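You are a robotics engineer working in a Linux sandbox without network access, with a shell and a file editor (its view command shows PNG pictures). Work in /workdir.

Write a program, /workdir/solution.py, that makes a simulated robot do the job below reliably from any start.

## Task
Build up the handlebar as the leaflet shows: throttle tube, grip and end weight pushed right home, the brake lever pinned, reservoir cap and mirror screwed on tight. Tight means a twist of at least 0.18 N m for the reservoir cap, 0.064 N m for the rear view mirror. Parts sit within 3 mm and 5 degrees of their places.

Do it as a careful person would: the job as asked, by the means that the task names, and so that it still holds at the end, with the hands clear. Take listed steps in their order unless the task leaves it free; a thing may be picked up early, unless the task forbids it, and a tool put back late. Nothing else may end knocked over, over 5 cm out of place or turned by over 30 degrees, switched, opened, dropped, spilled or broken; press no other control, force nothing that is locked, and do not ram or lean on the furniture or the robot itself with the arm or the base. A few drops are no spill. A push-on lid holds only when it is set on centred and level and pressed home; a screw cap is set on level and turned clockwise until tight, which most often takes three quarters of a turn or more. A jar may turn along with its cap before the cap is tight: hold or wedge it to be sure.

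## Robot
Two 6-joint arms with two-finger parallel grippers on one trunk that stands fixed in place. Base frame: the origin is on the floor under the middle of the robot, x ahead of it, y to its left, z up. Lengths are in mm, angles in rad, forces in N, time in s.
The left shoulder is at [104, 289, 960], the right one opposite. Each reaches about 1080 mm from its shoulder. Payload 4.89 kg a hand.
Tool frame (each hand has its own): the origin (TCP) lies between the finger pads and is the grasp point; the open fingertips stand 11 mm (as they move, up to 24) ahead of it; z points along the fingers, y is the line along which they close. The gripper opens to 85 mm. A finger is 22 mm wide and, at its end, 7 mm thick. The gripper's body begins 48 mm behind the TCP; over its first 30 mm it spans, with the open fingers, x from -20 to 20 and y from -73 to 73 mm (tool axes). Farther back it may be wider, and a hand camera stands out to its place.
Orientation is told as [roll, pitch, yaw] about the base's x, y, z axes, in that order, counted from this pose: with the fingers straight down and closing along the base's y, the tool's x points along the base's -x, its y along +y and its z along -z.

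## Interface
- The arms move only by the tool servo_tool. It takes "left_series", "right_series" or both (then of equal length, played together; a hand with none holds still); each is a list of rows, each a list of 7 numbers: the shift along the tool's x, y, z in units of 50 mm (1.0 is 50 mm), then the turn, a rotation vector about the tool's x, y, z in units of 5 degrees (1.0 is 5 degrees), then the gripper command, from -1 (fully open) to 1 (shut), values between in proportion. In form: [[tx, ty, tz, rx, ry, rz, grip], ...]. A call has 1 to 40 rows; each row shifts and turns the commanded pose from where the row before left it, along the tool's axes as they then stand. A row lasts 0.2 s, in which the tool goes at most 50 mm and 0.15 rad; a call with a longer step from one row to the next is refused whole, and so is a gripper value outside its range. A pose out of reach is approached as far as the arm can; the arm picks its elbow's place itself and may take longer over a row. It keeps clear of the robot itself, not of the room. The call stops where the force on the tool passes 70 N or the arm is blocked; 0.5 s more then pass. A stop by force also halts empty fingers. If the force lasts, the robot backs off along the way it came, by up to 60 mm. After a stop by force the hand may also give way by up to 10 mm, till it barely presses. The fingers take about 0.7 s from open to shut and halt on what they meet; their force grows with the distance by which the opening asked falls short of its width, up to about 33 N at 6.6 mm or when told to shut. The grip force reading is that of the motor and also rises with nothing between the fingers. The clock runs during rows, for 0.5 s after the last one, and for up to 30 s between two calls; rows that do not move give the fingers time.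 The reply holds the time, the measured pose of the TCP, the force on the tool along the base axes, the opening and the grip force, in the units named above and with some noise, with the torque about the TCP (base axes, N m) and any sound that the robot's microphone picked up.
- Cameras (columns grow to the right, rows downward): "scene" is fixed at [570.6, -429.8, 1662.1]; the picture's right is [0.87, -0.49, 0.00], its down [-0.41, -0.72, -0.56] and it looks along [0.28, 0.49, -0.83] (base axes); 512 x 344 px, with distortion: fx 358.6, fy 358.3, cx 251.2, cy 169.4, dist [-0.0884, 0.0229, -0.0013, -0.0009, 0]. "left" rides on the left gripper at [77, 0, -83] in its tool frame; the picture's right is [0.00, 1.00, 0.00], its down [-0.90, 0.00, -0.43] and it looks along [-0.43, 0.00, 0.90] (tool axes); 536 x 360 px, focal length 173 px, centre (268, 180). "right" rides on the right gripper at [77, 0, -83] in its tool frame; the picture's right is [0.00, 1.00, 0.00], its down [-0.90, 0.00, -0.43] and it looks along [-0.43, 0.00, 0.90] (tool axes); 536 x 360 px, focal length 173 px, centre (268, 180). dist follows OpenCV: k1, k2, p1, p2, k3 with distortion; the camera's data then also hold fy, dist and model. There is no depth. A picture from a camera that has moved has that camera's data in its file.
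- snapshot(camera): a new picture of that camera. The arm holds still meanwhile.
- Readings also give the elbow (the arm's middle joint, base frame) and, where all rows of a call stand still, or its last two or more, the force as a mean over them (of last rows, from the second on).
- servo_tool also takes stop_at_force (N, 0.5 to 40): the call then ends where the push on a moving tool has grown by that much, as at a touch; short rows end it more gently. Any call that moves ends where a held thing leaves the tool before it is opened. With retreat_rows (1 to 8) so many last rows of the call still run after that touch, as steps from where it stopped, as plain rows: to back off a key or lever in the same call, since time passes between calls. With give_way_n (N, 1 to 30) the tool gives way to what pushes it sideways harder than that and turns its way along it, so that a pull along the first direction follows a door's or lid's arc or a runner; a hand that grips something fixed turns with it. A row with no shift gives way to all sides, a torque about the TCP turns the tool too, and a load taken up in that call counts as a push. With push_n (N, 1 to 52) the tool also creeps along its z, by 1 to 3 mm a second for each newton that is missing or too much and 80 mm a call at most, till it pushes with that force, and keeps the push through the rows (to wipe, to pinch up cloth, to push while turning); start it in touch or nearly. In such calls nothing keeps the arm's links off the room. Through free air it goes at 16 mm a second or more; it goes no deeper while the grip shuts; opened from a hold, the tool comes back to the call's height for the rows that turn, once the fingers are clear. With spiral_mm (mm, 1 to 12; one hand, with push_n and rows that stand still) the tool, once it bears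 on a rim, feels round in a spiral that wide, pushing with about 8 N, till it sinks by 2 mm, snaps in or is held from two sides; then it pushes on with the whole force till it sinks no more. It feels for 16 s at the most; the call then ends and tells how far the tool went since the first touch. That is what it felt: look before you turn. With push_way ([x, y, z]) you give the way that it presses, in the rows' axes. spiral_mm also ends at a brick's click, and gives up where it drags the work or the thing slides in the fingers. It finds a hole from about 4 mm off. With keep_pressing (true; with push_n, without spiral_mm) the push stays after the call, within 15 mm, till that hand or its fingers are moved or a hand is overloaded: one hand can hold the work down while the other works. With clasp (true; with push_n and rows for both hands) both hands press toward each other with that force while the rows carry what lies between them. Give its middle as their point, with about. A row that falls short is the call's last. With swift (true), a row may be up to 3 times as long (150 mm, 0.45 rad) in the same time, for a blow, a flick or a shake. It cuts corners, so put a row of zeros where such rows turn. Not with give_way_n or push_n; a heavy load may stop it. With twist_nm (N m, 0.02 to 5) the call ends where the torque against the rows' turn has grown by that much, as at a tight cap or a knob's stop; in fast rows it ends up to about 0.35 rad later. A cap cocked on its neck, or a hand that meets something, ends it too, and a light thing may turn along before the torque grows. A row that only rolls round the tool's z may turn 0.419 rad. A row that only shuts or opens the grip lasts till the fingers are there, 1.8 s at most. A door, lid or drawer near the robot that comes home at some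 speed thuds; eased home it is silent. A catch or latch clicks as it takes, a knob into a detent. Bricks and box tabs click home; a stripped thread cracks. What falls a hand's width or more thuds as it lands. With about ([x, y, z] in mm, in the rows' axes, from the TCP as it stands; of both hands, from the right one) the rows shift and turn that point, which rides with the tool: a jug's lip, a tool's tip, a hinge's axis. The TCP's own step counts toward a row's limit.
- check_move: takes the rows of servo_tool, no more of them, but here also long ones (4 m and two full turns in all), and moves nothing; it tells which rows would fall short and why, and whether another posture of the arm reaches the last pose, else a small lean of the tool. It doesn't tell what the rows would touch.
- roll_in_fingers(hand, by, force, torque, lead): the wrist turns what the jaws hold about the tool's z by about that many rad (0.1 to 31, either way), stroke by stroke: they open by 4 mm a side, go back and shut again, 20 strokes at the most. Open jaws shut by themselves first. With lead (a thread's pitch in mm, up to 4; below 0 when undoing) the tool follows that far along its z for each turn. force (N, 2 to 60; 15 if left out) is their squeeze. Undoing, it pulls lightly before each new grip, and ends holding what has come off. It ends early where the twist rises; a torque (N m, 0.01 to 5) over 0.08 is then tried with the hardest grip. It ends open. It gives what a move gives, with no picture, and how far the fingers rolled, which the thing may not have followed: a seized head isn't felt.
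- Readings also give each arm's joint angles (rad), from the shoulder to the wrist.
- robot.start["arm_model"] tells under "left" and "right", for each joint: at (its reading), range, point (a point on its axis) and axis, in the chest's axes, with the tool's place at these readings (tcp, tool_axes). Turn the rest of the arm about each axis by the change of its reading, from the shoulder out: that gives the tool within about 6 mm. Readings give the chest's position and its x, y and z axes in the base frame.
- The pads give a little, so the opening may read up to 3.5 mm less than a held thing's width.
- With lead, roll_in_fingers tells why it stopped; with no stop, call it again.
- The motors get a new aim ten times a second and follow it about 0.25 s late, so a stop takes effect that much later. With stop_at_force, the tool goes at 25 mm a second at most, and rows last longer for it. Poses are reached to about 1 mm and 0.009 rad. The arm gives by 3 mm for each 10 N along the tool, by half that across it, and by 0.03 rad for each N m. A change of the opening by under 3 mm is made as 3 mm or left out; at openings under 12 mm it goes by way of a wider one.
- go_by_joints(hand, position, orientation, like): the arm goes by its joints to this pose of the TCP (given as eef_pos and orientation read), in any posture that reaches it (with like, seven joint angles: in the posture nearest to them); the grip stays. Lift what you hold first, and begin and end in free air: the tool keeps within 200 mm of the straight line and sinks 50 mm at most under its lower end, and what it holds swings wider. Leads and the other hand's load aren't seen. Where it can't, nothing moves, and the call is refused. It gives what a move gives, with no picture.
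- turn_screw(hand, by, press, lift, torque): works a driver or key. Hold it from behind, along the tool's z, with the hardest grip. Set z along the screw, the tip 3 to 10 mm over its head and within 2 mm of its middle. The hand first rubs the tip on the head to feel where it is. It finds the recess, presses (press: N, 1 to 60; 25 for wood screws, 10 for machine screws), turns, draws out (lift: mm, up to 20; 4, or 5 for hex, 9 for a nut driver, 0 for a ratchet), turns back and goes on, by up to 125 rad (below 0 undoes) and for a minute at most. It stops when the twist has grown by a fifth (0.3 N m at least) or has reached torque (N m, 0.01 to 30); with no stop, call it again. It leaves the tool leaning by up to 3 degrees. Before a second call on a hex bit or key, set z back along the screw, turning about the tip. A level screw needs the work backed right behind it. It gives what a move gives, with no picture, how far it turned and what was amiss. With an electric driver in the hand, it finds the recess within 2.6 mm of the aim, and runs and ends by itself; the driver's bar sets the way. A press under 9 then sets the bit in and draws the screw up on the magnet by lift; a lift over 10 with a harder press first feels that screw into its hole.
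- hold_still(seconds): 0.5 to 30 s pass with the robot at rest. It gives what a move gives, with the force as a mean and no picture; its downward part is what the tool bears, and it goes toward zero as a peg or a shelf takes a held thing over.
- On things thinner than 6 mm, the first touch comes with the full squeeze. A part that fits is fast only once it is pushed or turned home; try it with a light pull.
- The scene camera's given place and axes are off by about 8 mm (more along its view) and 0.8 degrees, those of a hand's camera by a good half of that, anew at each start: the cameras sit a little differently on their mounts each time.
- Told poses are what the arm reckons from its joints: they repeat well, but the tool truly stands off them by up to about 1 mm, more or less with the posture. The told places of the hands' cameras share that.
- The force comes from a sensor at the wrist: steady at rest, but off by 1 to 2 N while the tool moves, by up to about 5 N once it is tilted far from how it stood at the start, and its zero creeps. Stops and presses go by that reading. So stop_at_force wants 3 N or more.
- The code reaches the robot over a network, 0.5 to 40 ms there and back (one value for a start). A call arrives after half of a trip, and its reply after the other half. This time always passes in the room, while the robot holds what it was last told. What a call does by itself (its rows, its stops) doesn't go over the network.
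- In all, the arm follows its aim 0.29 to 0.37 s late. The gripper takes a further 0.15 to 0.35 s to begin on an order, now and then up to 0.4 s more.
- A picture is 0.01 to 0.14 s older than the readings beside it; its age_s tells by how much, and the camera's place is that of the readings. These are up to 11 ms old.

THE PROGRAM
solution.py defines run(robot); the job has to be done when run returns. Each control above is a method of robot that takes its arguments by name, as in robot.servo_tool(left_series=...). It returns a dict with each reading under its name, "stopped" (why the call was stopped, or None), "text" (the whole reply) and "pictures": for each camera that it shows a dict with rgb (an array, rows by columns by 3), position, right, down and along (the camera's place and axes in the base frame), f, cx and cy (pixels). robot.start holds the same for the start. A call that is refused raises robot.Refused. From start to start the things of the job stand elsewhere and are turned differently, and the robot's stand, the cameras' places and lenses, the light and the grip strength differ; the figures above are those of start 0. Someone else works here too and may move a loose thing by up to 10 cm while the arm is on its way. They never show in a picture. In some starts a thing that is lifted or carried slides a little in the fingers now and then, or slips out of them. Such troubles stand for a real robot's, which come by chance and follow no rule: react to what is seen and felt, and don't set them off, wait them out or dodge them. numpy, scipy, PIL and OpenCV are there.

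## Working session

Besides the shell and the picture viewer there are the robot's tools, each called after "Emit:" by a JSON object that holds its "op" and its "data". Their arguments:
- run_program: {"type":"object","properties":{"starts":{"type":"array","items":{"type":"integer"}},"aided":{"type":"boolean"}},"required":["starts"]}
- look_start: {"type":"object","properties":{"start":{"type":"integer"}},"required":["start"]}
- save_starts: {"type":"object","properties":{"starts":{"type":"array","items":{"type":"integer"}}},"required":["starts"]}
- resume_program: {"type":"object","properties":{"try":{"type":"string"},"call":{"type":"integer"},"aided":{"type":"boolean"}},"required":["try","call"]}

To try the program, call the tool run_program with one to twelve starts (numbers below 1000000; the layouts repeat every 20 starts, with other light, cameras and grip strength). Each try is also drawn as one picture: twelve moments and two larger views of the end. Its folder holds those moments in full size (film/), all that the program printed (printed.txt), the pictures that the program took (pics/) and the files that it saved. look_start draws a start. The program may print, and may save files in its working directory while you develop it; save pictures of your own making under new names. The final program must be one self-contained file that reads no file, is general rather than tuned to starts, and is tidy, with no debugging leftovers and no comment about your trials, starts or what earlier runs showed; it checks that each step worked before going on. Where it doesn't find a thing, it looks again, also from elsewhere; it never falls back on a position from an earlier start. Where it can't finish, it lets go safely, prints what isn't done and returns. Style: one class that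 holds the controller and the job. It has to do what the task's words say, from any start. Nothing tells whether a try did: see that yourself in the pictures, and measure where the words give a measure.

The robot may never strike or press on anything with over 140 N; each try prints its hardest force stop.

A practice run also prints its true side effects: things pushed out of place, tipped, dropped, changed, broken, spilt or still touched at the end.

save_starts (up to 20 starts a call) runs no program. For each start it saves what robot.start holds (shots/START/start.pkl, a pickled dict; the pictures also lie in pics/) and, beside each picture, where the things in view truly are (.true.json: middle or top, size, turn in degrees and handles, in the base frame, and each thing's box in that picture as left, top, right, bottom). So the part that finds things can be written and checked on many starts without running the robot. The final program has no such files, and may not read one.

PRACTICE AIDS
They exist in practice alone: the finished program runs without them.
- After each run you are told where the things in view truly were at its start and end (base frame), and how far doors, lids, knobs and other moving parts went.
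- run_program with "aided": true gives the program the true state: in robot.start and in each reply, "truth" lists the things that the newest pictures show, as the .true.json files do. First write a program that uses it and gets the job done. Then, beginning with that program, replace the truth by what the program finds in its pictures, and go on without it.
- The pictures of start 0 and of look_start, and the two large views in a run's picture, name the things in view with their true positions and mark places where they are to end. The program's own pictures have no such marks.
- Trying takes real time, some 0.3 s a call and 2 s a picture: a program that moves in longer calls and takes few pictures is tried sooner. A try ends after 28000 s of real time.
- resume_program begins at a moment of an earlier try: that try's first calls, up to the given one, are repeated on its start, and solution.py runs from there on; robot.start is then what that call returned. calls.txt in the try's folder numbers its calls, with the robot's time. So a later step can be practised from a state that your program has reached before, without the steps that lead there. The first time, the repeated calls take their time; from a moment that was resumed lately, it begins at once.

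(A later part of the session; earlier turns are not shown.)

```bash
cd /workdir && wc -l src/* && cat mk.sh && cat src/a_geo.py src/b_shapes.py src/c_parts.py
```

```text
  184 src/a_geo.py
  102 src/b_shapes.py
  114 src/c_parts.py
  173 src/d_motion.py
  237 src/e_vision.py
   75 src/f_plan.py
  440 src/g_job.py
    4 src/z_run.py
 1329 total
#!/bin/bash
# mk.sh [tail]
cd /workdir; cat src/[a-y]_*.py > lib.py; cat lib.py ${1:-src/z_run.py} > solution.py
"""Builds up a motorcycle handlebar with two arms and their hand cameras.

Lengths are in mm and poses are 4 x 4 matrices. Every thing is a list of convex solids, which serve
to find it in pictures, to tell what hides it and to keep the hands clear of it.
"""
from collections import namedtuple
from contextlib import suppress
from functools import lru_cache
from itertools import islice, product
from types import SimpleNamespace

import cv2
import numpy as np
from scipy.ndimage import gaussian_filter1d
from scipy.spatial import ConvexHull
from scipy.spatial.transform import Rotation

X, Y, Z = np.eye(3)
Solid = namedtuple("Solid", "points planes ends sides colour middle reach")


def unit(vector):
    return np.asarray(vector, float) / np.linalg.norm(vector)


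def shift(*offset):
    pose = np.eye(4)
    pose[:3, 3] = np.hstack(offset)
    return pose


def frame(origin, z, x):
    """The pose at origin with this z axis and its x axis as near to x as can be."""
    z = unit(z)
    x = unit(x - z * np.dot(x, z))
    pose = shift(origin)
    pose[:3, :3] = np.column_stack([x, np.cross(z, x), z])
    return pose


def inverse(pose):
    return np.linalg.inv(pose)


def carry(pose, points):
    return np.asarray(points, float) @ pose[:3, :3].T + pose[:3, 3]


def angle(a, b):
    return np.degrees(np.arccos(np.clip(unit(a) @ unit(b), -1, 1)))


def turn_of(pose):
    """A pose's rotation vector in degrees."""
    return Rotation.from_matrix(pose[:3, :3]).as_rotvec(degrees=True)


def twist(turn, about=(0, 0, 0)):
    """The turn by a rotation vector in degrees."""
    pose = np.eye(4)
    pose[:3, :3] = cv2.Rodrigues(np.radians(turn, dtype=float))[0]
    pose[:3, 3] = about - pose[:3, :3] @ about
    return pose


def swing(old, new):
    """The least rotation vector that turns the one direction into the other."""
    axis = np.cross(old, new)
    return axis / (np.linalg.norm(axis) + 1e-12) * angle(old, new)


def solid(points, colour=None):
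    """The convex hull of points. An edge is its two ends and the planes of the faces that meet in it."""
    points = np.asarray(points, float)
    hull = ConvexHull(points)
    faces, corners = np.nonzero(hull.neighbors > np.arange(hull.nsimplex)[:, None])
    ends = points[hull.simplices[faces[:, None], (corners[:, None] + (1, 2)) % 3]]
    sides = hull.equations[np.column_stack([faces, hull.neighbors[faces, corners]])]
    bent = np.abs(sides[:, 0] - sides[:, 1]).max(1) > 1e-4
    middle = (points.min(0) + points.max(0)) / 2
    return Solid(points[hull.vertices], np.unique(hull.equations.round(4), axis=0), ends[bent], sides[bent], colour,
                 middle, np.linalg.norm(points - middle, axis=1).max())


def block(xs, ys, zs, colour=None):
    return solid(list(product(xs, ys, zs)), colour)


def ring(middle, axis, radius, count=32):
    across = unit(np.cross(axis, X if abs(unit(axis)[0]) < 0.9 else Y))
    turns = np.arange(count)[:, None] * 2 * np.pi / count
    return middle + radius * (np.cos(turns) * across + np.sin(turns) * np.cross(unit(axis), across))


def rod(start, end, radius, colour=None, count=32):
    axis = np.subtract(end, start)
    return solid(np.vstack([ring(start, axis, radius, count), ring(end, axis, radius, count)]), colour)


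def capsule(start, end, radius, colour=None):
    ways = np.array([unit(way) for way in product((-1, 0, 1), repeat=3) if any(way)]) * radius
    return solid(np.vstack([start + ways, end + ways]), colour)


def turned(colour, *profile):
    """A solid of revolution about z, from pairs of height and radius."""
    return solid(np.vstack([ring(Z * height, Z, radius) for height, radius in profile]), colour)


def rounded(corners, radius, axis, ends, colour=None):
    """A slab along an axis whose outline runs round circles at these corners."""
    return solid(np.vstack([ring(corner + axis * end, axis, radius, 24) for corner in corners for end in ends]), colour)


def distance(piece, points):
    """How far points (in the solid's frame) lie outside a solid at the least; below 0 inside."""
    return (points @ piece.planes[:, :3].T + piece.planes[:, 3]).max(-1)


def entry(piece, eye, ways):
    """How far sight lines from eye (unit vectors, in the solid's frame) run till they meet a solid."""
    lengths = np.full(len(ways), np.inf)
    along = np.maximum(ways @ (piece.middle - eye), 0)
    near = np.sum((piece.middle - eye) ** 2) - along ** 2 < piece.reach ** 2
    if near.any():
        slope = ways[near] @ piece.planes[:, :3].T
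        cut = -(piece.planes[:, :3] @ eye + piece.planes[:, 3]) / np.where(slope == 0, 1e-9, slope)
        first, last = np.where(slope < 0, cut, 0).max(1), np.where(slope >= 0, cut, np.inf).min(1)
        lengths[near] = np.where(first < last, first, np.inf)
    return lengths


def sight(eye, ways, scenery, colours=None):
    """How far one sees along these lines; 0 where one would look for a colour against that same colour."""
    lengths = np.full(len(ways), 1e4)
    for pose, shape in scenery:
        local_eye, local_ways = carry(inverse(pose), eye), ways @ pose[:3, :3]
        for piece in shape:
            met = entry(piece, local_eye, local_ways)
            if colours is not None and piece.colour:
                met[np.isfinite(met) & (colours == piece.colour)] = 0
            lengths = np.minimum(lengths, met)
    return lengths


def hidden(eye, points, scenery, colours=None):
    lengths = np.linalg.norm(points - eye, axis=1)
    return sight(eye, (points - eye) / lengths[:, None], scenery, colours) < lengths - 4


def fill(shape, spacing, depth=np.inf):
    """Points spread through the solids of a shape, down to this depth under their surface."""
    clouds = []
    for piece in shape:
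        gap = max(spacing, piece.reach / 12)
        lines = [np.linspace(low, high, int((high - low) / gap) + 2)
                 for low, high in zip(piece.points.min(0), piece.points.max(0))]
        grid = np.stack(np.meshgrid(*lines), -1).reshape(-1, 3)
        outside = distance(piece, grid)
        clouds += [grid[(outside < 0.01) & (outside > -depth)], piece.points[::len(piece.points) // 24 + 1]]
    return np.vstack(clouds)


def silhouette(piece, eye, gap):
    """Points on a solid's outline as seen from eye, gap rad apart, and the outward normals there."""
    facing = piece.sides[..., :3] @ eye + piece.sides[..., 3] > 0
    starts, ends = piece.ends[facing[:, 0] != facing[:, 1]].transpose(1, 0, 2)
    normals = np.cross(starts - eye, ends - starts)
    lengths = np.linalg.norm(normals, axis=1) + 1e-9
    normals *= (np.sign(((starts - piece.middle) * normals).sum(1)) / lengths)[:, None]
    marks = np.r_[0, np.cumsum(lengths / (((starts + ends) / 2 - eye) ** 2).sum(1))]
    gap = max(gap, marks[-1] / 300)
    spots = np.interp(np.arange(gap / 2, marks[-1], gap), marks, np.arange(len(marks)))
    edge = spots.astype(int)
    return starts[edge] + (ends - starts)[edge] * (spots - edge)[:, None], normals[edge]



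def sample(image, pixels):
    """An image's values at an array of pixel places."""
    places = pixels.reshape(-1, 2).astype(np.float32)
    grid = np.resize(places, (len(places) // 1024 + 1, 1024, 2))
    values = cv2.remap(image, grid, None, cv2.INTER_LINEAR, borderMode=cv2.BORDER_REPLICATE)
    return values.reshape(-1, *image.shape[2:])[:len(places)].reshape(pixels.shape[:-1] + image.shape[2:])

# The robot. A hand's solids are given in its tool frame.
HANDS = ("left", "right")
OTHER = {"left": "right", "right": "left"}
SIDE = {"left": 1, "right": -1}
DOWN = frame((0, 0, 0), -Z, -X)
UPPER_ARM, FOREARM, ARM_OFFSET, KNUCKLE, WRIST, ARM_RADIUS = 425, 392, 134, 100, 242, 60
CAMERA = frame((77, 0, -83), (-0.4308, 0, 0.9024), Y)


def fingertip(opening):
    """How far the fingertips stand ahead of the TCP."""
    return np.sqrt(57.15 ** 2 - (opening / 2 - 5.2) ** 2) - 33.15


@lru_cache(maxsize=None)
def hand_shape(opening):
    gap, tip = opening / 2, fingertip(opening)
    crank = np.radians(39.2 - 46 * opening / 85)
    elbow = (30.6 + 31.7 * np.cos(crank), -84 + 31.7 * np.sin(crank))

    def link(side, half, radius, *joints):
        return rounded([np.array([0, side * y, z]) for y, z in joints], radius, X, (-half, half), "black")

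    pieces = []
    for side in (-1, 1):
        pieces += [block((-11, 11), (side * gap, side * (gap + 7.5)), (tip - 38, tip), "black"),
                   block((-7, 7), (side * (gap + 4), side * (gap + 11)), (tip - 42, tip - 5), "black"),
                   link(side, 13.5, 6, (gap + 7.7, tip - 44.5), (gap + 25.7, tip - 51)),
                   link(side, 19.5, 6, (13.2, -78), (gap + 7.7, tip - 44.5)),
                   link(side, 13.5, 7, (gap + 25.7, tip - 51), elbow, (30.6, -84))]
    palm = solid([*product((-19, 19), (-20, 20), (-49,)), *product((-26, 26), (-42, 42), (-78, -104))], "black")
    return pieces + [palm, rod(Z * -102, Z * -200, 39, count=12), block((-58, -30), (-19, 19), (-118, -80)),
                     block((36, 96), (-15, 15), (-116, -81))]


@lru_cache(maxsize=None)
def hand_points(opening):
    return fill(hand_shape(opening), 7, depth=4)


# The jig has its origin on the board under the bar, which points to -y; the board has it in the middle of its top.
# A part has its origin at its leading end, and its z points back along the way that it goes on.
BAR = Z * 80
PIVOT = np.array([40, 50.3, 80])
RESERVOIR = np.array([43.8, 110.2, 0])
BOSS = np.array([0, 74, 0])
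LEVER_LINE = [np.array([x, y, 0]) for x, y in ((6.5, -10), (12.4, -23.4), (21.6, -59.5), (20, -109.6), (26, -143.2))]
SHAPES = {
    "board": [block((-165, 165), (-360, 360), (-14, 0), "wood")],
    "holders": [rod((125, -110, 0), (125, -110, 21), 7.3, "brown", 12), rod((125, 290, 0), (125, 290, 27.5), 13.5, "brown", 12),
                block((-128, -102), (-120, -106), (0, 7), "brown"), block((-128, -102), (-79, -73), (0, 17), "brown"),
                *(block((-116, -74), (y - 3, y + 3), (0, 23), "brown") for y in (187, 264)),
                *(block((-113, -77), (y - 3, y + 3), (0, 22), "brown") for y in (-298, -217)),
                *(block((82, 132), (y - 3, y + 3), (0, 11.5), "brown") for y in (-267, -177))],
    "bench": [block((-215, 700), (-1000, 1000), (-100, -14))],
    "leaflet": [solid([*product((-96, 96), (-210, 210), (0,)), (0, -210, 265), (0, 210, 265)], "white")],
    "jig": [rounded([np.array([x, y, 0]) for x in (-40, 70) for y in (-32, 162)], 8.2, Z, (0.7, 9.1), "blue"),
            block((-16.3, 16.3), (136.5, 165.5), (9, 96), "blue"),
            rod(BAR + Y * -117.8, BAR + Y * 167, 11, "steel"),
            rod(BAR + Y * 11, BAR + Y * 42.7, 21, "black"),
            block((-6.4, 6.4), (19.5, 33.7), (100, 106), "red"),
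            block((-25, -19), (20.5, 33), (74.5, 84), "yellow"),
            rod(BAR + Y * 63, BAR + Y * 85, 16.5, "black"),
            rod(BOSS + Z * 90, BOSS + Z * 113, 9, "black"),
            block((25.6, 53), (23.8, 62), (71, 75.3), "black"),
            block((25.8, 53), (37.2, 62.4), (84.6, 89.4), "black"),
            block((10, 44), (63, 83), (72, 88), "black"),
            rod((40, 62, 80), (40, 128, 80), 11.2, "black"),
            rod(RESERVOIR + Z * 88, RESERVOIR + Z * 116.2, 21.2, "white")],
    "tube": [turned("white", (5.5, 13), (125, 13)), turned("white", (0, 17), (5.5, 17))],
    "grip": [turned("black", (4, 17.5), (118.3, 17.5)), turned("black", (0, 21.3), (4, 21.3))],
    "weight": [turned("red", (34, 14.8), (56, 14.8), (60, 12)), turned("steel", (0.5, 7.2), (2.5, 8.5), (34, 8.5))],
    "lever": [*(rounded(ends, 5.65, Z, (-4.1, 4.1), "steel") for ends in zip(LEVER_LINE, LEVER_LINE[1:])),
              block((-11, 11), (-11, 11), (-4.1, 4.1), "steel"), capsule(LEVER_LINE[-1], LEVER_LINE[-1], 8.5, "steel")],
    "pin": [turned("yellow", (21, 6.1), (31.7, 6.1)), turned("yellow", (0, 2), (0.6, 2.6), (21, 2.6))],
    "diaphragm": [turned("black", (9, 19.7), (11.6, 19.7)), turned("black", (0, 15), (2, 17), (9, 17))],
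    "plate": [turned("yellow", (8, 18.8), (11.2, 18.8)), turned("yellow", (0, 12), (8, 12))],
    "cap": [turned("black", (0.5, 23.5), (2.5, 25), (16.5, 25), (17.6, 24))],
    "mirror": [rounded([np.array([0, y, z]) for y in (-19, 29) for z in (128.6, 137)], 23.8, X, (-7.8, 7.8), "black"),
               turned("black", (30, 4), (85, 4)), rod((0, 0, 85), (0, 4, 106), 4, "black"),
               turned("steel", (0, 4.5), (11, 4.5)), turned("steel", (11, 7), (30, 7))],
}

# Colours as logarithms against the board's wood: red over green, blue over green, and the range of green.
COLOURS = {"wood": (0, 0, -0.7, 0.3), "bench": (-0.38, 0.15, -0.9, 0.2), "blue": (-0.36, 0.5, -1.5, -0.05),
           "steel": (-0.15, 0.29, -0.6, 0.8), "black": (-0.11, 0.27, -3, -0.6), "white": (-0.12, 0.2, -0.3, 0.9),
           "red": (0.95, 0.12, -1.9, -0.2), "yellow": (0, -0.72, -0.9, 0.65), "brown": (0.2, -0.27, -2.4, -0.3)}


def colour_maps(rgb, wood):
    """How well each pixel fits each colour, from 0 to 1, given how the board's wood looks in this picture."""
    seen = np.log(rgb + np.float32(20))
    misfits = {}
    for name, (red, blue, darkest, brightest) in COLOURS.items():
        green = np.clip(np.arange(256), wood[1] * np.exp(darkest), wood[1] * np.exp(brightest))
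        shades = np.minimum(green[:, None] * wood / wood[1] * np.exp([red, 0, blue]), 255)
        off = seen - np.log(shades + 20).astype(np.float32)[rgb[..., 1].astype(int)]
        spread = np.hypot((0.06, 0.09), np.multiply((red, blue), 0.17)).astype(np.float32)
        misfits[name] = np.sum(((off[..., ::2] - off[..., 1:2]) / spread) ** 2, -1) + (off[..., 1] / 0.2) ** 2
    least = np.minimum(np.min(list(misfits.values()), 0), 12)
    return {name: 1 / (1 + np.maximum(misfit - least, 0) ** 2 / 9) for name, misfit in misfits.items()}


@lru_cache(maxsize=None)
def cloud(name):
    return fill(SHAPES[name], 6)


@lru_cache(maxsize=None)
def squashed_grip(width):
    """The rubber grip's solids when fingers that close along its y press it oval."""
    share = min(width / 35, 1)
    return [solid(piece.points * (1.7 - 0.7 * share, share, 1), piece.colour) for piece in SHAPES["grip"]]


def lowest(name, pose):
    return min(carry(pose, piece.points)[:, 2].min() for piece in SHAPES[name])


@lru_cache(maxsize=None)
def landmarks(name):
    """The middle of a thing's first solid and, by colour, points inside it (weight above 0) and round it (below 0)."""
    shape = [piece for piece in SHAPES[name] if piece.colour]
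    size = np.ptp(cloud(name), axis=0).max()
    skin = 5 + size / 40
    points = np.random.default_rng(0).uniform(cloud(name).min(0) - 2 * skin, cloud(name).max(0) + 2 * skin, (40000, 3))
    gaps = np.array([distance(piece, points) for piece in shape])
    marks = {piece.colour: [] for piece in shape}
    for piece, gap in zip(shape, gaps):
        count = round(60 * piece.reach / sum(other.reach for other in shape))
        for chosen, weight in ((gap < 0, 1 / 60), ((gaps.min(0) > skin / 2) & (gap < skin * 1.5), -1 / 60)):
            marks[piece.colour] += [(*point, weight) for point in points[chosen][:count]]
    return shape[0].middle, {colour: np.array(rows) for colour, rows in marks.items()}


def grasps(spot, down, alongs, width, insets, leans):
    """Tool poses in a part's frame, each with a cost, whose pads close on spot this far behind their ends."""
    return [(abs(lean) / 2 + 15 * first + 10 * second, frame(spot, down, along) @ twist(Y * lean)
             @ shift(10 * np.sin(np.radians(lean)), 0, inset - fingertip(width)))
            for (first, along), (second, inset) in product(enumerate(alongs), enumerate(insets))
            for lean in sorted({*leans, *np.negative(leans)})]


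# home: its place on the jig. ready: where it waits to go in, from home. short: how far from home it may be let go.
# holder: its place on the board. opening, squeeze, width: the fingers before, as told and as read when they hold it.
# pace: mm a row when it is carried. watch: the way from which the other hand looks on, if not just across.
Part = namedtuple("Part", "home ready short holder opening squeeze width pace watch grasps")
BLADE = unit(LEVER_LINE[1] - LEVER_LINE[2])
PARTS = {
    "tube": Part(frame((0, 10, 80), -Y, Z), Y * -143, 0, frame((-95, -195.5, 28), -Y, Z), 50, 0, 26, 25, (-1, 0.4, 0.6),
                 grasps(Z * 65, -X, (-Z, Z), 26, (14, 10), (0, 20, 35))),
    "grip": Part(frame((0, 4.5, 80), -Y, Z), Y * -135, 85, frame((-95, 289.5, 32), -Y, Z), 50, 28.5, 29, 15, (0, 0.3, 1),
                 grasps(Z * 57, -X, (-Z, Z), 29, (21, 15), (0, 15))),
    "weight": Part(frame((0, -84, 80), -Y, Z), Y * -49, 0, frame((-115, -66, 22), -Y, Z), 50, 0, 30, 25, (-1, 0.4, 0.6),
                   grasps(Z * 46, -X, (-Z, Z), 30, (11,), (0, 20, 35))),
    "lever": Part(shift(PIVOT), np.array([2, -30, 12]), 0, shift(95, -166, 16), 28, 0, 11, 25, (-0.3, 0.8, 0.8),
                  grasps((18.2, -46, 0), -Z, (BLADE, -BLADE), 11, (9, 3), (0, 15, 30, 45))),
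    "pin": Part(shift(PIVOT - Z * 11), Z * 32, 11, None, 28, 0, 13, 25, None,
                grasps(Z * 27, -Z, (X,), 13, (5,), (0, 20, 35)) + grasps(Z * 26, -X, (Z, -Z), 13, (3.6,), (0, 25, 38, 45, 52))),
    "diaphragm": Part(shift(RESERVOIR + Z * 107), Z * 27, 8, None, 0, 13, 13, 25, None,
                      grasps(Z * 6, -Z, (X,), 0, (3,), (0, 8, 15))),
    "plate": Part(shift(RESERVOIR + Z * 111.5), Z * 25, 6, None, 54, 0, 38, 25, None,
                  grasps(Z * 9.5, -Z, (X,), 38, (4.5, 3), (0, 12, 25))),
    "cap": Part(shift(RESERVOIR + Z * 107.5), Z * 28, 4.5, None, 66, 0, 50, 25, None,
                grasps(Z * 10, -Z, (X,), 50, (5.5,), (0, 12, 25))),
    "mirror": Part(shift(BOSS + Z * 102), Z * 24, 4, shift(125, 290, 1), 40, 0, 16, 25, None,
                   grasps(Z * 128, -Z, (Y, -Y), 16, (17,), (0, 10, 20, 30))),
}
# The push with which a part is fed in, and how far from home it must then be at the most.
ENTRY = {"tube": (6, 115), "weight": (6, 22), "pin": (4, 13.5), "diaphragm": (12, 3), "plate": (4, 8.5), "cap": (4, 7),
         "mirror": (4, 7)}
# Grasps that serve only to get a part back to its holder.
MAKESHIFT = {"grip": grasps(Z * 57, -X, (-Z, Z), 29, (8,), (0, 20)),
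             "mirror": [grasp for side in (-X, X) for grasp in grasps(Z * 70, side, (Z, -Z), 8, (4,), (30, 45))]}
ROUND = {"tube", "grip", "weight", "pin", "diaphragm", "plate", "cap"}
SLID, SCREWED = {"tube", "grip", "weight"}, {"cap", "mirror"}
# The rubber grip goes on only while it is round: it then lies on the lower of two level fingers that barely touch it.
EASED = 32.5

# How far a pose is likely to be off before a fit: three shifts, then three turns in degrees.
FLAT, ASKEW = (10, 10, 0.7, 0.3, 0.3, 15), (10, 10, 5, 10, 10, 15)
FIRM, HELD = (0.7, 0.7, 0.7, 0.5, 0.7, 0.5), (6, 1.5, 6, 2, 8, 3)
ON_BAR, IN_JAWS, IN_BORE = (2, 6, 2, 3, 3, 3), (3, 6, 0.1, 0.3, 0.2, 3), (0.5, 0.5, 6, 0.5, 0.5, 6)
STEADY, DRIFT = (2, 2, 1, 0.1, 0.1, 1), (0.8, 0.8, 0.8, 0.15, 0.15, 0.15)
# How a thing may rest: its turn from upright, the height over the board's top that bears it, the yaws to try.
BENCH, BENCH_EDGE = -14, -215
LEVELS = (0, BENCH, 9)
UPRIGHT, LYING = np.eye(4), twist(X * 90)
DISC_RESTS = [*((twist(X * lean), level, 1, FLAT) for lean in (0, 180) for level in LEVELS),
              *((twist(X * lean), level, 12, ASKEW) for lean in (20, 50) for level in (0, BENCH))]
RESTS = {"leaflet": [(UPRIGHT, BENCH, 60, (30, 30, 1, 0.3, 0.3, 15))],
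         "mirror": [(UPRIGHT, 1, 24, (10, 10, 2, 2, 2, 15)),
                    *((twist(Y * lean), level, 48, ASKEW) for lean in (90, -90) for level in (0, BENCH))],
         **{name: [(LYING, level, 36, ASKEW) for level in LEVELS] for name in ("tube", "grip", "weight")},
         "lever": [(UPRIGHT, 8, 90, FLAT),
                   *((turn, level, 90, ASKEW) for turn in (UPRIGHT, twist(Y * 180)) for level in (0, BENCH))],
         **{name: DISC_RESTS for name in ("cap", "diaphragm", "plate")},
         "pin": [*((UPRIGHT, level, 1, FLAT) for level in LEVELS), *((LYING, level, 18, ASKEW) for level in LEVELS)]}
FOUND, SURE = 0.33, 0.5


def placed(name, pose, slack=ASKEW, hand=None):
    """A thing at a pose, in the base frame or, once it has a hand, in that hand's tool frame."""
    return SimpleNamespace(name=name, pose=pose, middle=cloud(name).mean(0), hand=hand, slack=slack)


def turns(name, pose):
    """The poses in which a part looks as it does in this one."""
    if name not in ROUND:
        return [pose]
    level = frame(pose[:3, 3], pose[:3, 2], Z if abs(pose[2, 2]) < 0.97 else X)
    return [level @ twist(Z * roll) for roll in range(0, 360, 10)]


STANDOFF, LIFT = 55, Z * 40
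```

```bash
cd /workdir && cat src/d_motion.py src/f_plan.py
```

```text
class Handlebar:
    """The controller and the job. A step that goes wrong raises RuntimeError and is tried anew."""

    def __init__(self, robot):
        self.robot = robot
        self.reply = dict(robot.start)
        self.lens = robot.start["pictures"]["left"]
        self.shoulders = {hand: carry(shift(robot.start["chest position"]), robot.start["arm_model"][hand]["point"][0])
                          for hand in HANDS}
        self.opening = {hand: 85 for hand in HANDS}
        self.mounts = {hand: SimpleNamespace(pose=CAMERA, middle=np.zeros(3), hand=hand) for hand in HANDS}
        self.wood = {}
        self.things = {}
        self.reserved = {hand: [] for hand in HANDS}
        self.done, self.tight = set(), set()
        self.origin = None

    # ---- Readings and plain moves

    def tool(self, hand):
        pose = shift(self.reply[hand + "_eef_pos"])
        pose[:3, :3] = Rotation.from_euler("xyz", self.reply[hand + "_orientation"]).as_matrix()
        return pose @ DOWN

    def width(self, hand):
        return self.reply[hand + "_grip_width"]

    def force(self, hand):
        return np.array(self.reply[hand + "_contact_force"])

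    def load(self, hand):
        return next((thing for thing in self.things.values() if thing.hand == hand), None)

    def where(self, thing, view=None):
        """A thing's pose in the base frame, now or when a view was taken. A held thing keeps its pose in the hand."""
        if thing.hand is None:
            return self.home(thing.name) if getattr(thing, "name", None) in self.done else thing.pose
        return (view.tools[thing.hand] if view else self.tool(thing.hand)) @ thing.pose

    def follow(self, hand, poses, **options):
        """Sends the tool through these poses, one a row, and tells why it stopped short, if it did."""
        grip = float(np.clip(1 - 2 * self.opening[hand] / 85, -1, 1))
        steps = [inverse(old) @ new for old, new in zip([self.tool(hand), *poses], poses)]
        rows = [[*map(float, step[:3, 3] / 50), *map(float, turn_of(step) / 5), grip] for step in steps]
        for first in range(0, len(rows), 40):
            self.reply.update(self.robot.servo_tool(**{hand + "_series": rows[first:first + 40]}, **options))
            if self.reply["stopped"]:
                break
        return self.reply["stopped"]

    def set_fingers(self, hand, opening):
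        self.opening[hand] = opening
        self.follow(hand, [self.tool(hand)] * 2)

    def slide(self, hand, goal, step=10, **options):
        """Moves straight to a pose and tells whether something stopped the tool on the way."""
        poses = self.line(hand, self.tool(hand), goal, step)
        return bool(self.follow(hand, poses + poses[-1:], **options))

    # ---- Reach and clearance

    def posture(self, hand, tool):
        """For a tool pose: the reach to spare (below 0 if there is none), the wrist's roll and the arm's joints."""
        shoulder, offset, axis = self.shoulders[hand], -SIDE[hand] * ARM_OFFSET, tool[:3, 2]
        wrist = tool[:3, 3] - WRIST * axis
        x, y, _ = wrist - shoulder
        heading = np.arctan2(y, x) - np.arcsin(offset / max(np.hypot(x, y), ARM_OFFSET))
        aside = np.array([-np.sin(heading), np.cos(heading), 0])
        bend = np.cross(axis, aside)
        knuckle = wrist - KNUCKLE * unit(bend)
        line = knuckle - offset * aside - shoulder
        span = np.linalg.norm(line)
        along = (span + (UPPER_ARM ** 2 - FOREARM ** 2) / span) / 2
        rise = np.sqrt(max(UPPER_ARM ** 2 - along ** 2, 0))
        elbow = shoulder + (along * line + rise * np.cross(line, aside)) / span
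        roll = np.degrees(np.arctan2(bend @ tool[:3, 1], -bend @ tool[:3, 0]))
        spare = min(UPPER_ARM + FOREARM - 6 - span, span - 260, 4 * (170 - abs(roll)),
                    300 * (np.linalg.norm(bend) - 0.3), 300 * (0.15 - axis[2]))
        joints = [tool[:3, 3] - 185 * axis, wrist - 15 * axis, knuckle - 10 * unit(bend),
                  shoulder + line - 0.15 * offset * aside, elbow, elbow + offset * aside]
        return spare, roll, np.array(joints)

    def spare(self, hand, tools):
        return min(self.posture(hand, tool)[0] for tool in tools)

    def arm(self, hand, tool, opening):
        """An arm's solids in groups, each with the pose that it is given in."""
        joints = self.posture(hand, tool)[2]
        links = [capsule(start, end, ARM_RADIUS - 8) for start, end in zip(joints, joints[1:])]
        return [(tool, hand_shape(round(opening))), (np.eye(4), links)]

    def obstacles(self, hand, ignore=()):
        other = OTHER[hand]
        groups = [(self.where(thing), SHAPES[name]) for name, thing in self.things.items()
                  if thing.hand != hand and name not in ignore]
        if other not in ignore:
            for tool in [self.tool(other), *self.reserved[other]]:
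                groups += self.arm(other, tool, self.width(other))
        return groups

    def clearance(self, hand, tools, opening, obstacles, load=None):
        """The least gap, up to 40 mm, between obstacles and the arm, with a load if given, at these tool poses."""
        points = hand_points(round(opening))
        if load:
            points = np.vstack([points, carry(load.pose, cloud(load.name))])
        clouds = np.array([carry(tool, points) for tool in tools])
        hubs, reach = clouds.mean(1), np.linalg.norm(points - points.mean(0), axis=1).max()
        joints = np.array([self.posture(hand, tool)[2] for tool in tools])
        links = np.linspace(joints[:, :-1], joints[:, 1:], 7).reshape(-1, 3)
        least = 40
        for pose, shape in obstacles:
            local = inverse(pose)
            local_hubs, local_links = carry(local, hubs), carry(local, links)
            for piece in shape:
                near = np.linalg.norm(local_links - piece.middle, axis=1) < piece.reach + ARM_RADIUS + least
                least = distance(piece, local_links[near]).min(initial=least + ARM_RADIUS) - ARM_RADIUS
                spots = clouds[distance(piece, local_hubs) < reach + least].reshape(-1, 3)
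                near = np.sum((spots - carry(pose, piece.middle)) ** 2, 1) < (piece.reach + max(least, 0)) ** 2
                least = distance(piece, carry(local, spots[near])).min(initial=least)
        return least

    # ---- Moves through free air

    def line(self, hand, start, end, step):
        """Poses on the straight way between two, with the wrist rolling the way round that its range allows."""
        tilt = swing(start[:3, 2], end[:3, 2])
        roll = turn_of(inverse(twist(tilt) @ start) @ end)[2]
        roll += 360 * round((self.posture(hand, end)[1] - self.posture(hand, start)[1] - roll) / 360)
        way, origin = end[:3, 3] - start[:3, 3], start[:3, 3]
        count = int(max(np.linalg.norm(way) / step, np.hypot(np.linalg.norm(tilt), roll) / min(8, 1 + step / 3))) + 1
        return [shift(way * part) @ twist(tilt * part, origin) @ start @ twist(Z * roll * part)
                for part in np.arange(1, count + 1) / count]

    def route(self, hand, goal):
        """The corners of the shortest clear way to a pose: straight, or up, across and down."""
        start, obstacles, load = self.tool(hand), self.obstacles(hand), self.load(hand)
        ends = [self.clearance(hand, [pose], self.width(hand), obstacles, load) for pose in (start, goal)]
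        margin = min(15, min(ends) - 1)
        ways = [[start, goal]]
        for rise, back in product((0, 30, 70, 120, 180, 250), (0, 60, 150)):
            level = max(start[2, 3], goal[2, 3]) + rise
            high = [shift(-back * (pose[0, 3] > 700), 0, level - pose[2, 3]) @ pose for pose in (start, goal)]
            halfway = [shift((high[1] - high[0])[:3, 3]) @ high[0], shift((high[0] - high[1])[:3, 3]) @ high[1]]
            ways += [[start, *high, goal], *([start, high[0], turned_at, high[1], goal] for turned_at in halfway)]
        ways.sort(key=lambda way: np.linalg.norm(np.diff(np.array(way)[:, :3, 3], axis=0), axis=1).sum() + 20 * len(way))
        limit = min(0, self.spare(hand, [start]) - 1)
        for way in ways:
            legs = [self.line(hand, old, new, 25) for old, new in zip(way, way[1:])]
            gaps = [margin, *[12] * (len(legs) - 2), margin]
            if all(self.spare(hand, leg) > limit for leg in legs) and all(
                    self.clearance(hand, leg, self.width(hand), obstacles, load) >= gap for leg, gap in zip(legs, gaps)):
                return way
        return None

    def go(self, hand, goal, way=None):
        way = way or self.route(hand, goal)
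        if way is None:
            raise RuntimeError(f"the {hand} hand has no clear way")
        load = self.load(hand)
        step = PARTS[load.name].pace if load else 45
        poses = [pose for old, new in zip(way, way[1:]) for pose in self.line(hand, old, new, step)]
        stopped = self.follow(hand, poses + poses[-1:] * 2)
        if not stopped and 2 < np.linalg.norm((self.tool(hand) - goal)[:3, 3]) < 20:
            stopped = self.slide(hand, goal)
        if stopped or np.linalg.norm((self.tool(hand) - goal)[:3, 3]) > 5:
            raise RuntimeError(f"the {hand} hand did not get where it was sent ({stopped})")

    def park(self, hand):
        rest = shift(500, SIDE[hand] * 480, 1100) @ DOWN
        if np.linalg.norm((self.tool(hand) - rest)[:3, 3]) > 10:
            self.go(hand, rest)

    # ---- Choosing hands and grasps

    def stations(self, name, hand, grasp, pose, away, tilt=None):
        """Ways to stand at a part, the cheapest first: the tool at the part, backed off, and with the part moved away.

        tilt is the lean from the vertical that the tool must have, if it must have one.
        """
        found = []
        for turn in turns(name, pose):
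            tool = turn @ grasp
            off = abs(angle(tool[:3, 2], -Z) - (tilt or 0))
            if off < (75 if tilt is None else 5):
                tools = [tool, tool @ shift(Z * -STANDOFF), shift(away) @ tool]
                if self.spare(hand, tools[::2]) > 0:
                    cost = 0.6 * off + abs(self.posture(hand, tool)[1]) / 12 + 2 * max(25 - self.spare(hand, tools), 0)
                    found.append((cost, tools))
        return sorted(found, key=lambda station: station[0])

    def roomiest(self, name, hand, stations, least=0.6):
        """Of some stations, the cheapest that leaves the arm the least gap, where little room counts as a cost."""
        part, best = PARTS[name], (np.inf, None)
        ground = [(self.things[floor].pose, SHAPES[floor]) for floor in ("board", "bench")]
        others = self.obstacles(hand, (name, "board", "bench", OTHER[hand]))
        for cost, (tool, backed, away) in stations:
            if cost >= best[0]:
                break
            legs = [([tool, *self.line(hand, tool, backed, 12)], part.opening),
                    ([tool, *self.line(hand, tool, away, 25)], part.width)]
            below = min(self.clearance(hand, poses[:1], opening, ground) for poses, opening in legs)
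            if below > least:
                gap = min(self.clearance(hand, poses, opening, others) for poses, opening in legs)
                cost += 8 * max(5 - gap, 0) + 2 * max(3 - below, 0)
                if gap > least and cost < best[0]:
                    best = (cost, tool)
        return best

    def plan(self, name, stops, more_grasps=()):
        """The hand and the grasp that best serve a part at each of some stops, and the tool's pose at the first."""
        choices, best = [], (np.inf, None)
        for hand, (cost, grasp) in product(HANDS, [*PARTS[name].grasps, *more_grasps]):
            stations = [self.stations(name, hand, grasp, *stop) for stop in stops]
            if all(stations):
                choices.append((cost + sum(found[0][0] for found in stations), cost, hand, grasp, stations))
        for least, cost, hand, grasp, stations in sorted(choices, key=lambda choice: choice[0]):
            if least >= best[0]:
                break
            tools = []
            for found in stations:
                more, tool = self.roomiest(name, hand, found) if cost < best[0] else (np.inf, None)
                cost += more
                tools.append(tool)
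            if cost < best[0]:
                best = (cost, SimpleNamespace(hand=hand, grasp=grasp, tool=tools[0]))
        return best[1]

    def home(self, name):
        return self.things["jig"].pose @ PARTS[name].home

    def home_stop(self, name):
        part, jig = PARTS[name], self.things["jig"].pose
        away = jig[:3, :3] @ part.ready - self.home(name)[:3, 2] * part.short
        return self.home(name) @ shift(Z * part.short), away, 70 if name == "grip" else None

    def resting_places(self, name):
        """Free places on the board from which a part can be taken to the jig, its holder first."""
        board, holder = self.things["board"].pose, PARTS[name].holder
        spots = sorted((board @ shift(-115, y, 0) for y in range(-160, 260, 30)), key=lambda spot: abs(spot[1, 3]))
        rests = {"pin": [LYING, twist(Z * 180) @ LYING], "mirror": [], "tube": [], "grip": [], "weight": []}.get(name, [UPRIGHT])
        places = [(spot @ shift(Z * -lowest(name, rest)) @ rest, 25, "") for spot in spots for rest in rests]
        for pose, room, own in [(board @ holder, 0, "holders")] + places if holder is not None else places:
            points, others = carry(pose, cloud(name)), self.obstacles("left", (name, own, "board", "bench", "right"))
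            free = all(distance(piece, carry(inverse(at), points)).min() > room for at, shape in others for piece in shape)
            if free and self.plan(name, [(pose, LIFT), self.home_stop(name)]):
                yield pose
```

```bash
cd /workdir && cat src/e_vision.py
```

```text
    # ---- Pictures

    def snap(self, hand):
        """A view: the hand camera's picture, with the arms as they stand."""
        rgb = self.robot.snapshot(camera=hand)["pictures"][hand]["rgb"].astype(np.float32)
        tools = {side: self.tool(side) for side in HANDS}
        arms = [(tools[hand], hand_shape(round(self.width(hand)))[:-3])]
        arms += self.arm(OTHER[hand], tools[OTHER[hand]], self.width(OTHER[hand]))
        return SimpleNamespace(rgb=rgb, camera=hand, tools=tools, arms=arms, pose=tools[hand], middle=np.zeros(3),
                               hand=None, maps=None)

    def eye(self, view):
        return view.pose @ self.mounts[view.camera].pose

    def project(self, view, points):
        """The pixels of points, their depths, and which of them lie in the picture."""
        local = carry(inverse(self.eye(view)), points)
        depth = np.maximum(local[..., 2], 1)
        centre = np.array([self.lens["cx"], self.lens["cy"]]) - 0.5
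        pixels = local[..., :2] / depth[..., None] * self.lens["f"] + centre
        return pixels, depth, (depth > 15) & (np.abs(pixels - centre) < centre - 4).all(-1)

    def scenery(self, view, ignore=()):
        return view.arms + [(self.where(thing, view), SHAPES[name]) for name, thing in self.things.items()
                            if name not in ignore]

    def colours(self, view):
        """A view's colour maps, for which the board in it tells the exposure and the colour cast."""
        if view.maps is None:
            spots = carry(self.things["board"].pose, np.mgrid[-150:151:12, -348:349:12, :1].reshape(3, -1).T)
            pixels, _, shown = self.project(view, spots)
            shown &= ~hidden(self.eye(view)[:3, 3], spots, self.scenery(view))
            if shown.sum() > 30:
                self.wood[view.camera] = np.median(sample(view.rgb, pixels[shown]), 0)
            view.maps = colour_maps(view.rgb, self.wood[view.camera])
        return view.maps

    # ---- Fitting shapes to pictures

    def outline(self, thing, view):
        """The visible points of a thing's outline, their outward normals and their colours."""
        pose, eye = self.where(thing, view), self.eye(view)[:3, 3]
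        shape = squashed_grip(self.width(thing.hand)) if thing.name == "grip" and thing.hand else SHAPES[thing.name]
        pieces = [piece for piece in shape if piece.colour]
        rims = [silhouette(piece, carry(inverse(pose), eye), 0.012) for piece in pieces]
        points = carry(pose, np.vstack([rim[0] for rim in rims]))
        normals = np.vstack([rim[1] for rim in rims]) @ pose[:3, :3].T
        colours = np.repeat([piece.colour for piece in pieces], [len(rim[0]) for rim in rims])
        _, depth, shown = self.project(view, points)
        beside = points + normals * depth[:, None] * 0.008
        scenery = self.scenery(view, [thing.name]) + [(pose, shape)]
        shown[shown] = ~hidden(eye, beside[shown], scenery, colours[shown])
        return points[shown], normals[shown], colours[shown]

    def edges(self, view, points, normals, colours, span):
        """Seeks the edges across outline points, up to span pixels off.

        Gives their offsets in pixels, how plain they are from 0 to 1, and the pixels that a millimetre makes.
        """
        pixels, depth, _ = self.project(view, points)
        across = (normals @ self.eye(view)[:3, :3])[:, :2]
        scale = self.lens["f"] / depth / np.linalg.norm(across, axis=1)
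        across /= np.linalg.norm(across, axis=1)[:, None]
        offsets = np.arange(-span - 3, span + 3.1, 0.5)
        lines = pixels[:, None] + across[:, None] * offsets[:, None]
        beside = across[:, None, ::-1] * (0.8, -0.8)
        profile = np.mean([sample(view.rgb, lines + beside * side) for side in (-1, 0, 1)], 0)
        match = np.zeros(lines.shape[:2])
        for colour in set(colours):
            match[colours == colour] = sample(self.colours(view)[colour], lines[colours == colour])
        match = gaussian_filter1d(match, 1.5, 1)
        steep = np.linalg.norm(gaussian_filter1d(np.log(profile + 20), 1.5, 1, order=1), axis=2)
        peak = (steep[:, 6:-6] >= steep[:, 5:-7]) & (steep[:, 6:-6] >= steep[:, 7:-5])
        plain = peak * np.minimum(steep[:, 6:-6] / 0.05, 1) * (0.1 + 0.9 * match[:, 2:-10]) * (1 - 0.7 * match[:, 10:-2])
        best = (plain * steep[:, 6:-6] ** 0.25 * np.exp(-0.5 * (offsets[6:-6] / span) ** 2)).argmax(1)
        rows = np.arange(len(points))
        window = profile[rows[:, None], best[:, None] + np.arange(2, 11)]
        rise = np.maximum(np.diff(np.einsum("nsc,nc->ns", window, window[:, -1] - window[:, 0])), 0) ** 2
        fine = rise @ np.arange(-1.75, 2, 0.5) / (rise.sum(1) + 1e-9)
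        return offsets[best + 6] + fine, plain[rows, best], scale

    def fit(self, views, loose, spans=(6, 4, 2, 2)):
        """Moves things, camera mounts and views till the outlines lie on the pictures' edges.

        loose lists them, each with how far it is likely to be off: three shifts and three turns, along the axes
        of its hand if it rides on one. Each thing gets a score for each view, from 0 to 1, and the count of its
        outline's points in that view.
        """
        slot = {id(item): slice(6 * index, 6 * index + 6) for index, (item, _) in enumerate(loose)}
        stiffness = 1 / np.concatenate([slack for _, slack in loose]) ** 2
        moved = np.zeros(len(stiffness))
        things = [item for item, _ in loose if hasattr(item, "name")]
        for span in spans:
            slopes, offsets, weights = [np.zeros((0, len(moved)))], [[]], [[]]
            for thing in things:
                thing.scores, thing.counts = np.zeros((2, len(views)))
            for (index, view), thing in product(enumerate(views), things):
                points, normals, colours = self.outline(thing, view)
                if not len(points):
                    continue
                offset, plain, scale = self.edges(view, points, normals, colours, span)
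                thing.scores[index], thing.counts[index] = np.mean(plain * np.exp(-offset ** 2 / 2)), len(points)
                slope = np.zeros((len(points), len(moved)))
                for item, sign in ((thing, 1), (self.mounts[view.camera], -1), (view, -1)):
                    if id(item) in slot:
                        axes = view.tools[item.hand][:3, :3] if item.hand else np.eye(3)
                        levers = np.cross(points - carry(self.where(item, view), item.middle), normals)
                        slope[:, slot[id(item)]] = np.hstack([normals @ axes, np.radians(levers @ axes)]) * sign
                slopes.append(slope * scale[:, None])
                offsets.append(offset)
                weights.append(plain)
            slopes, offsets, weights = np.vstack(slopes), np.concatenate(offsets), np.concatenate(weights)
            step = np.zeros(len(moved))
            for tolerance in np.geomspace(span, span / 4, 5):
                weighted = slopes.T * weights / (1 + ((offsets - slopes @ step) / tolerance) ** 2)
                step = np.linalg.solve(weighted @ slopes + np.diag(stiffness), weighted @ offsets - stiffness * moved)
            moved += step
            for item, _ in loose:
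                change = step[slot[id(item)]]
                item.pose = shift(change[:3]) @ twist(change[3:], carry(item.pose, item.middle)) @ item.pose

    @staticmethod
    def score(thing):
        return (thing.scores @ thing.counts) / (thing.counts.sum() + 10)

    def viewpoint(self, hand, points, toward, gap=170, side=None):
        """Takes a view of points from gap mm off, as near to the direction toward as reach, room and sight allow."""
        target, obstacles = points.mean(0), self.obstacles(hand)
        blinds = [(pose, shape) for pose, shape in obstacles
                  if min(distance(piece, carry(inverse(pose), target)) for piece in shape) > 0]
        side = self.tool(hand)[:3, 0] if side is None else side
        ways = [unit(toward), Z, *(way for lean in np.radians((20, 35, 50, 65, 75))
                                   for way in ring(Z * np.cos(lean), Z, np.sin(lean), 12))]
        rolls = {roll: twist(Z * roll) @ twist(Y * 8) @ shift(-CAMERA[:3, 3]) for roll in range(-180, 180, 30)}
        choices = []
        for way in ways:
            cost = angle(way, toward) + 150 * hidden(target + way * gap, points, blinds).mean()
            for far in (1, 1.4):
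                eye = frame(target + way * gap * far, -way, side + 1e-3)
                choices += [(cost + 60 * far + abs(roll) / 4, eye @ tool) for roll, tool in rolls.items()]
        tools = (tool for _, tool in sorted(choices, key=lambda choice: choice[0]) if tool[2, 2] < -0.15
                 and self.spare(hand, [tool]) > 10 and self.clearance(hand, [tool], self.width(hand), obstacles) >= 25)
        for tool in islice(tools, 6):
            way = self.route(hand, tool)
            if way:
                self.go(hand, tool, way)
                return self.snap(hand)
        raise RuntimeError(f"the {hand} hand finds no place to look from")

    # ---- Finding things

    def sight_map(self, view, scenery, colour=None):
        """For every second pixel of a view, how far it sees."""
        rows, columns = np.mgrid[:view.rgb.shape[0]:2, :view.rgb.shape[1]:2] + 0.5
        ways = np.stack([columns - self.lens["cx"], rows - self.lens["cy"], np.full(rows.shape, self.lens["f"])], -1)
        eye = self.eye(view)
        ways = (ways / np.linalg.norm(ways, axis=-1, keepdims=True)).reshape(-1, 3) @ eye[:3, :3].T
        return cv2.erode(sight(eye[:3, 3], ways, scenery, colour).reshape(rows.shape).astype(np.float32), None)

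    def gather(self, points, layers):
        """The sum of what some views' maps show at points, and the number of the views that see them."""
        total, count = np.zeros((2, *points.shape[:-1]))
        for view, image, sights in layers:
            pixels, _, shown = self.project(view, points)
            shown &= sample(sights, pixels / 2) > np.linalg.norm(points - self.eye(view)[:3, 3], axis=-1) - 10
            total += shown * sample(image, pixels)
            count += shown
        return total, count

    def find_board(self, views):
        """The pose where an oblong of the board's size stands out most in red against what lies round it."""
        layers = [(view, np.log((view.rgb[..., 0] + 20) / (view.rgb[..., 1] + 20)), self.sight_map(view, view.arms))
                  for view in views]
        grid = np.mgrid[-700:701:10, -900:901:10, :1].transpose(1, 2, 3, 0)[:, :, 0]
        found = []
        for height, yaw in product(range(660, 870, 15), range(-45, 46, 5)):
            plane = shift(750, 0, height) @ twist(Z * yaw)
            inner, outer = (cv2.boxFilter(np.dstack(self.gather(carry(plane, grid), layers)), -1, size, normalize=False)
                            for size in ((71, 33), (79, 41)))
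            rim = outer - inner
            level = outer[..., 0] / (outer[..., 1] + 1)
            contrast = (inner[..., 0] - level * inner[..., 1]) / np.sqrt(inner[..., 1] + rim[..., 1] + 500)
            found.append((contrast.max(), plane @ shift(grid.reshape(-1, 3)[contrast.argmax()])))
        return max(found, key=lambda entry_: entry_[0])[1]

    def search(self, name, views, centre, extent, spacing):
        """Guesses at how a thing rests within extent of centre, by the colours in some views."""
        board = self.things["board"].pose
        anchor, marks = landmarks(name)
        rests = [shift(Z * (level - lowest(name, turn))) @ turn for turn, level, _, _ in RESTS[name]]
        x, y, _ = carry(inverse(board), centre)
        low = np.array([max(x - extent[0], BENCH_EDGE), y - extent[1], BENCH + 1])
        high = np.array([x + extent[0], y + extent[1], max(carry(rest, cloud(name))[:, 2].max() for rest in rests) + 10])
        grid = np.stack(np.meshgrid(*map(np.arange, low, high, [spacing] * 3), indexing="ij"), -1)
        volumes = {}
        for colour in marks:
            layers = [(view, self.colours(view)[colour], self.sight_map(view, self.scenery(view, [name]), colour))
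                      for view in views]
            total, seen = self.gather(carry(board, grid), layers)
            volumes[colour] = (total + 0.1) / (seen + 0.5)

        def evidence(points, colour):
            cells = np.moveaxis(((points - low) / spacing + 0.5).astype(int), -1, 0)
            return volumes[colour].flat[np.ravel_multi_index(cells, grid.shape[:3], mode="clip")]

        guesses = []
        for rest, (_, _, yaws, slack) in zip(rests, RESTS[name]):
            spots = grid[:, :, 0].reshape(-1, 3) * (1, 1, 0) + Z * carry(rest, anchor)[2]
            spots = spots[np.argsort(-evidence(spots, SHAPES[name][0].colour))[:800]]
            poses = [twist(Z * yaw) @ shift(-carry(rest, anchor)) @ rest for yaw in np.arange(yaws) * 360 / yaws]
            chances = np.array([sum(evidence(spots[:, None] + carry(pose, rows[:, :3]), colour) @ rows[:, 3]
                                    for colour, rows in marks.items()) for pose in poses])
            for _ in range(3):
                yaw, spot = np.unravel_index(chances.argmax(), chances.shape)
                guesses.append((chances.max(), placed(name, board @ shift(spots[spot]) @ poses[yaw], slack)))
                alike = np.cos((np.arange(yaws) - yaw) * 2 * np.pi / yaws) > 0.7
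                chances[np.ix_(alike, np.linalg.norm(spots - spots[spot], axis=1) < 20)] = 0
        best = max(chance for chance, _ in guesses)
        return [thing for chance, thing in guesses if chance > max(0.6 * best, 0.1)]

    def settle(self, guesses, views, span, least=FOUND):
        """Takes the guess at a thing's pose that best fits some views, and tells whether any is good enough.

        A guess whose tilt is settled by what holds the thing is favoured.
        """
        def merit(thing):
            return self.score(thing) + 0.06 * (thing.slack[3] <= 1)

        for spans, keep in (((span, 3), 4), ((2, 2), 1)):
            for thing in guesses:
                self.fit(views, [(thing, thing.slack)], spans)
            guesses = sorted(guesses, key=merit, reverse=True)[:keep]
        if guesses and self.score(guesses[0]) >= least:
            self.things[guesses[0].name] = guesses[0]
            return True
        return False
```

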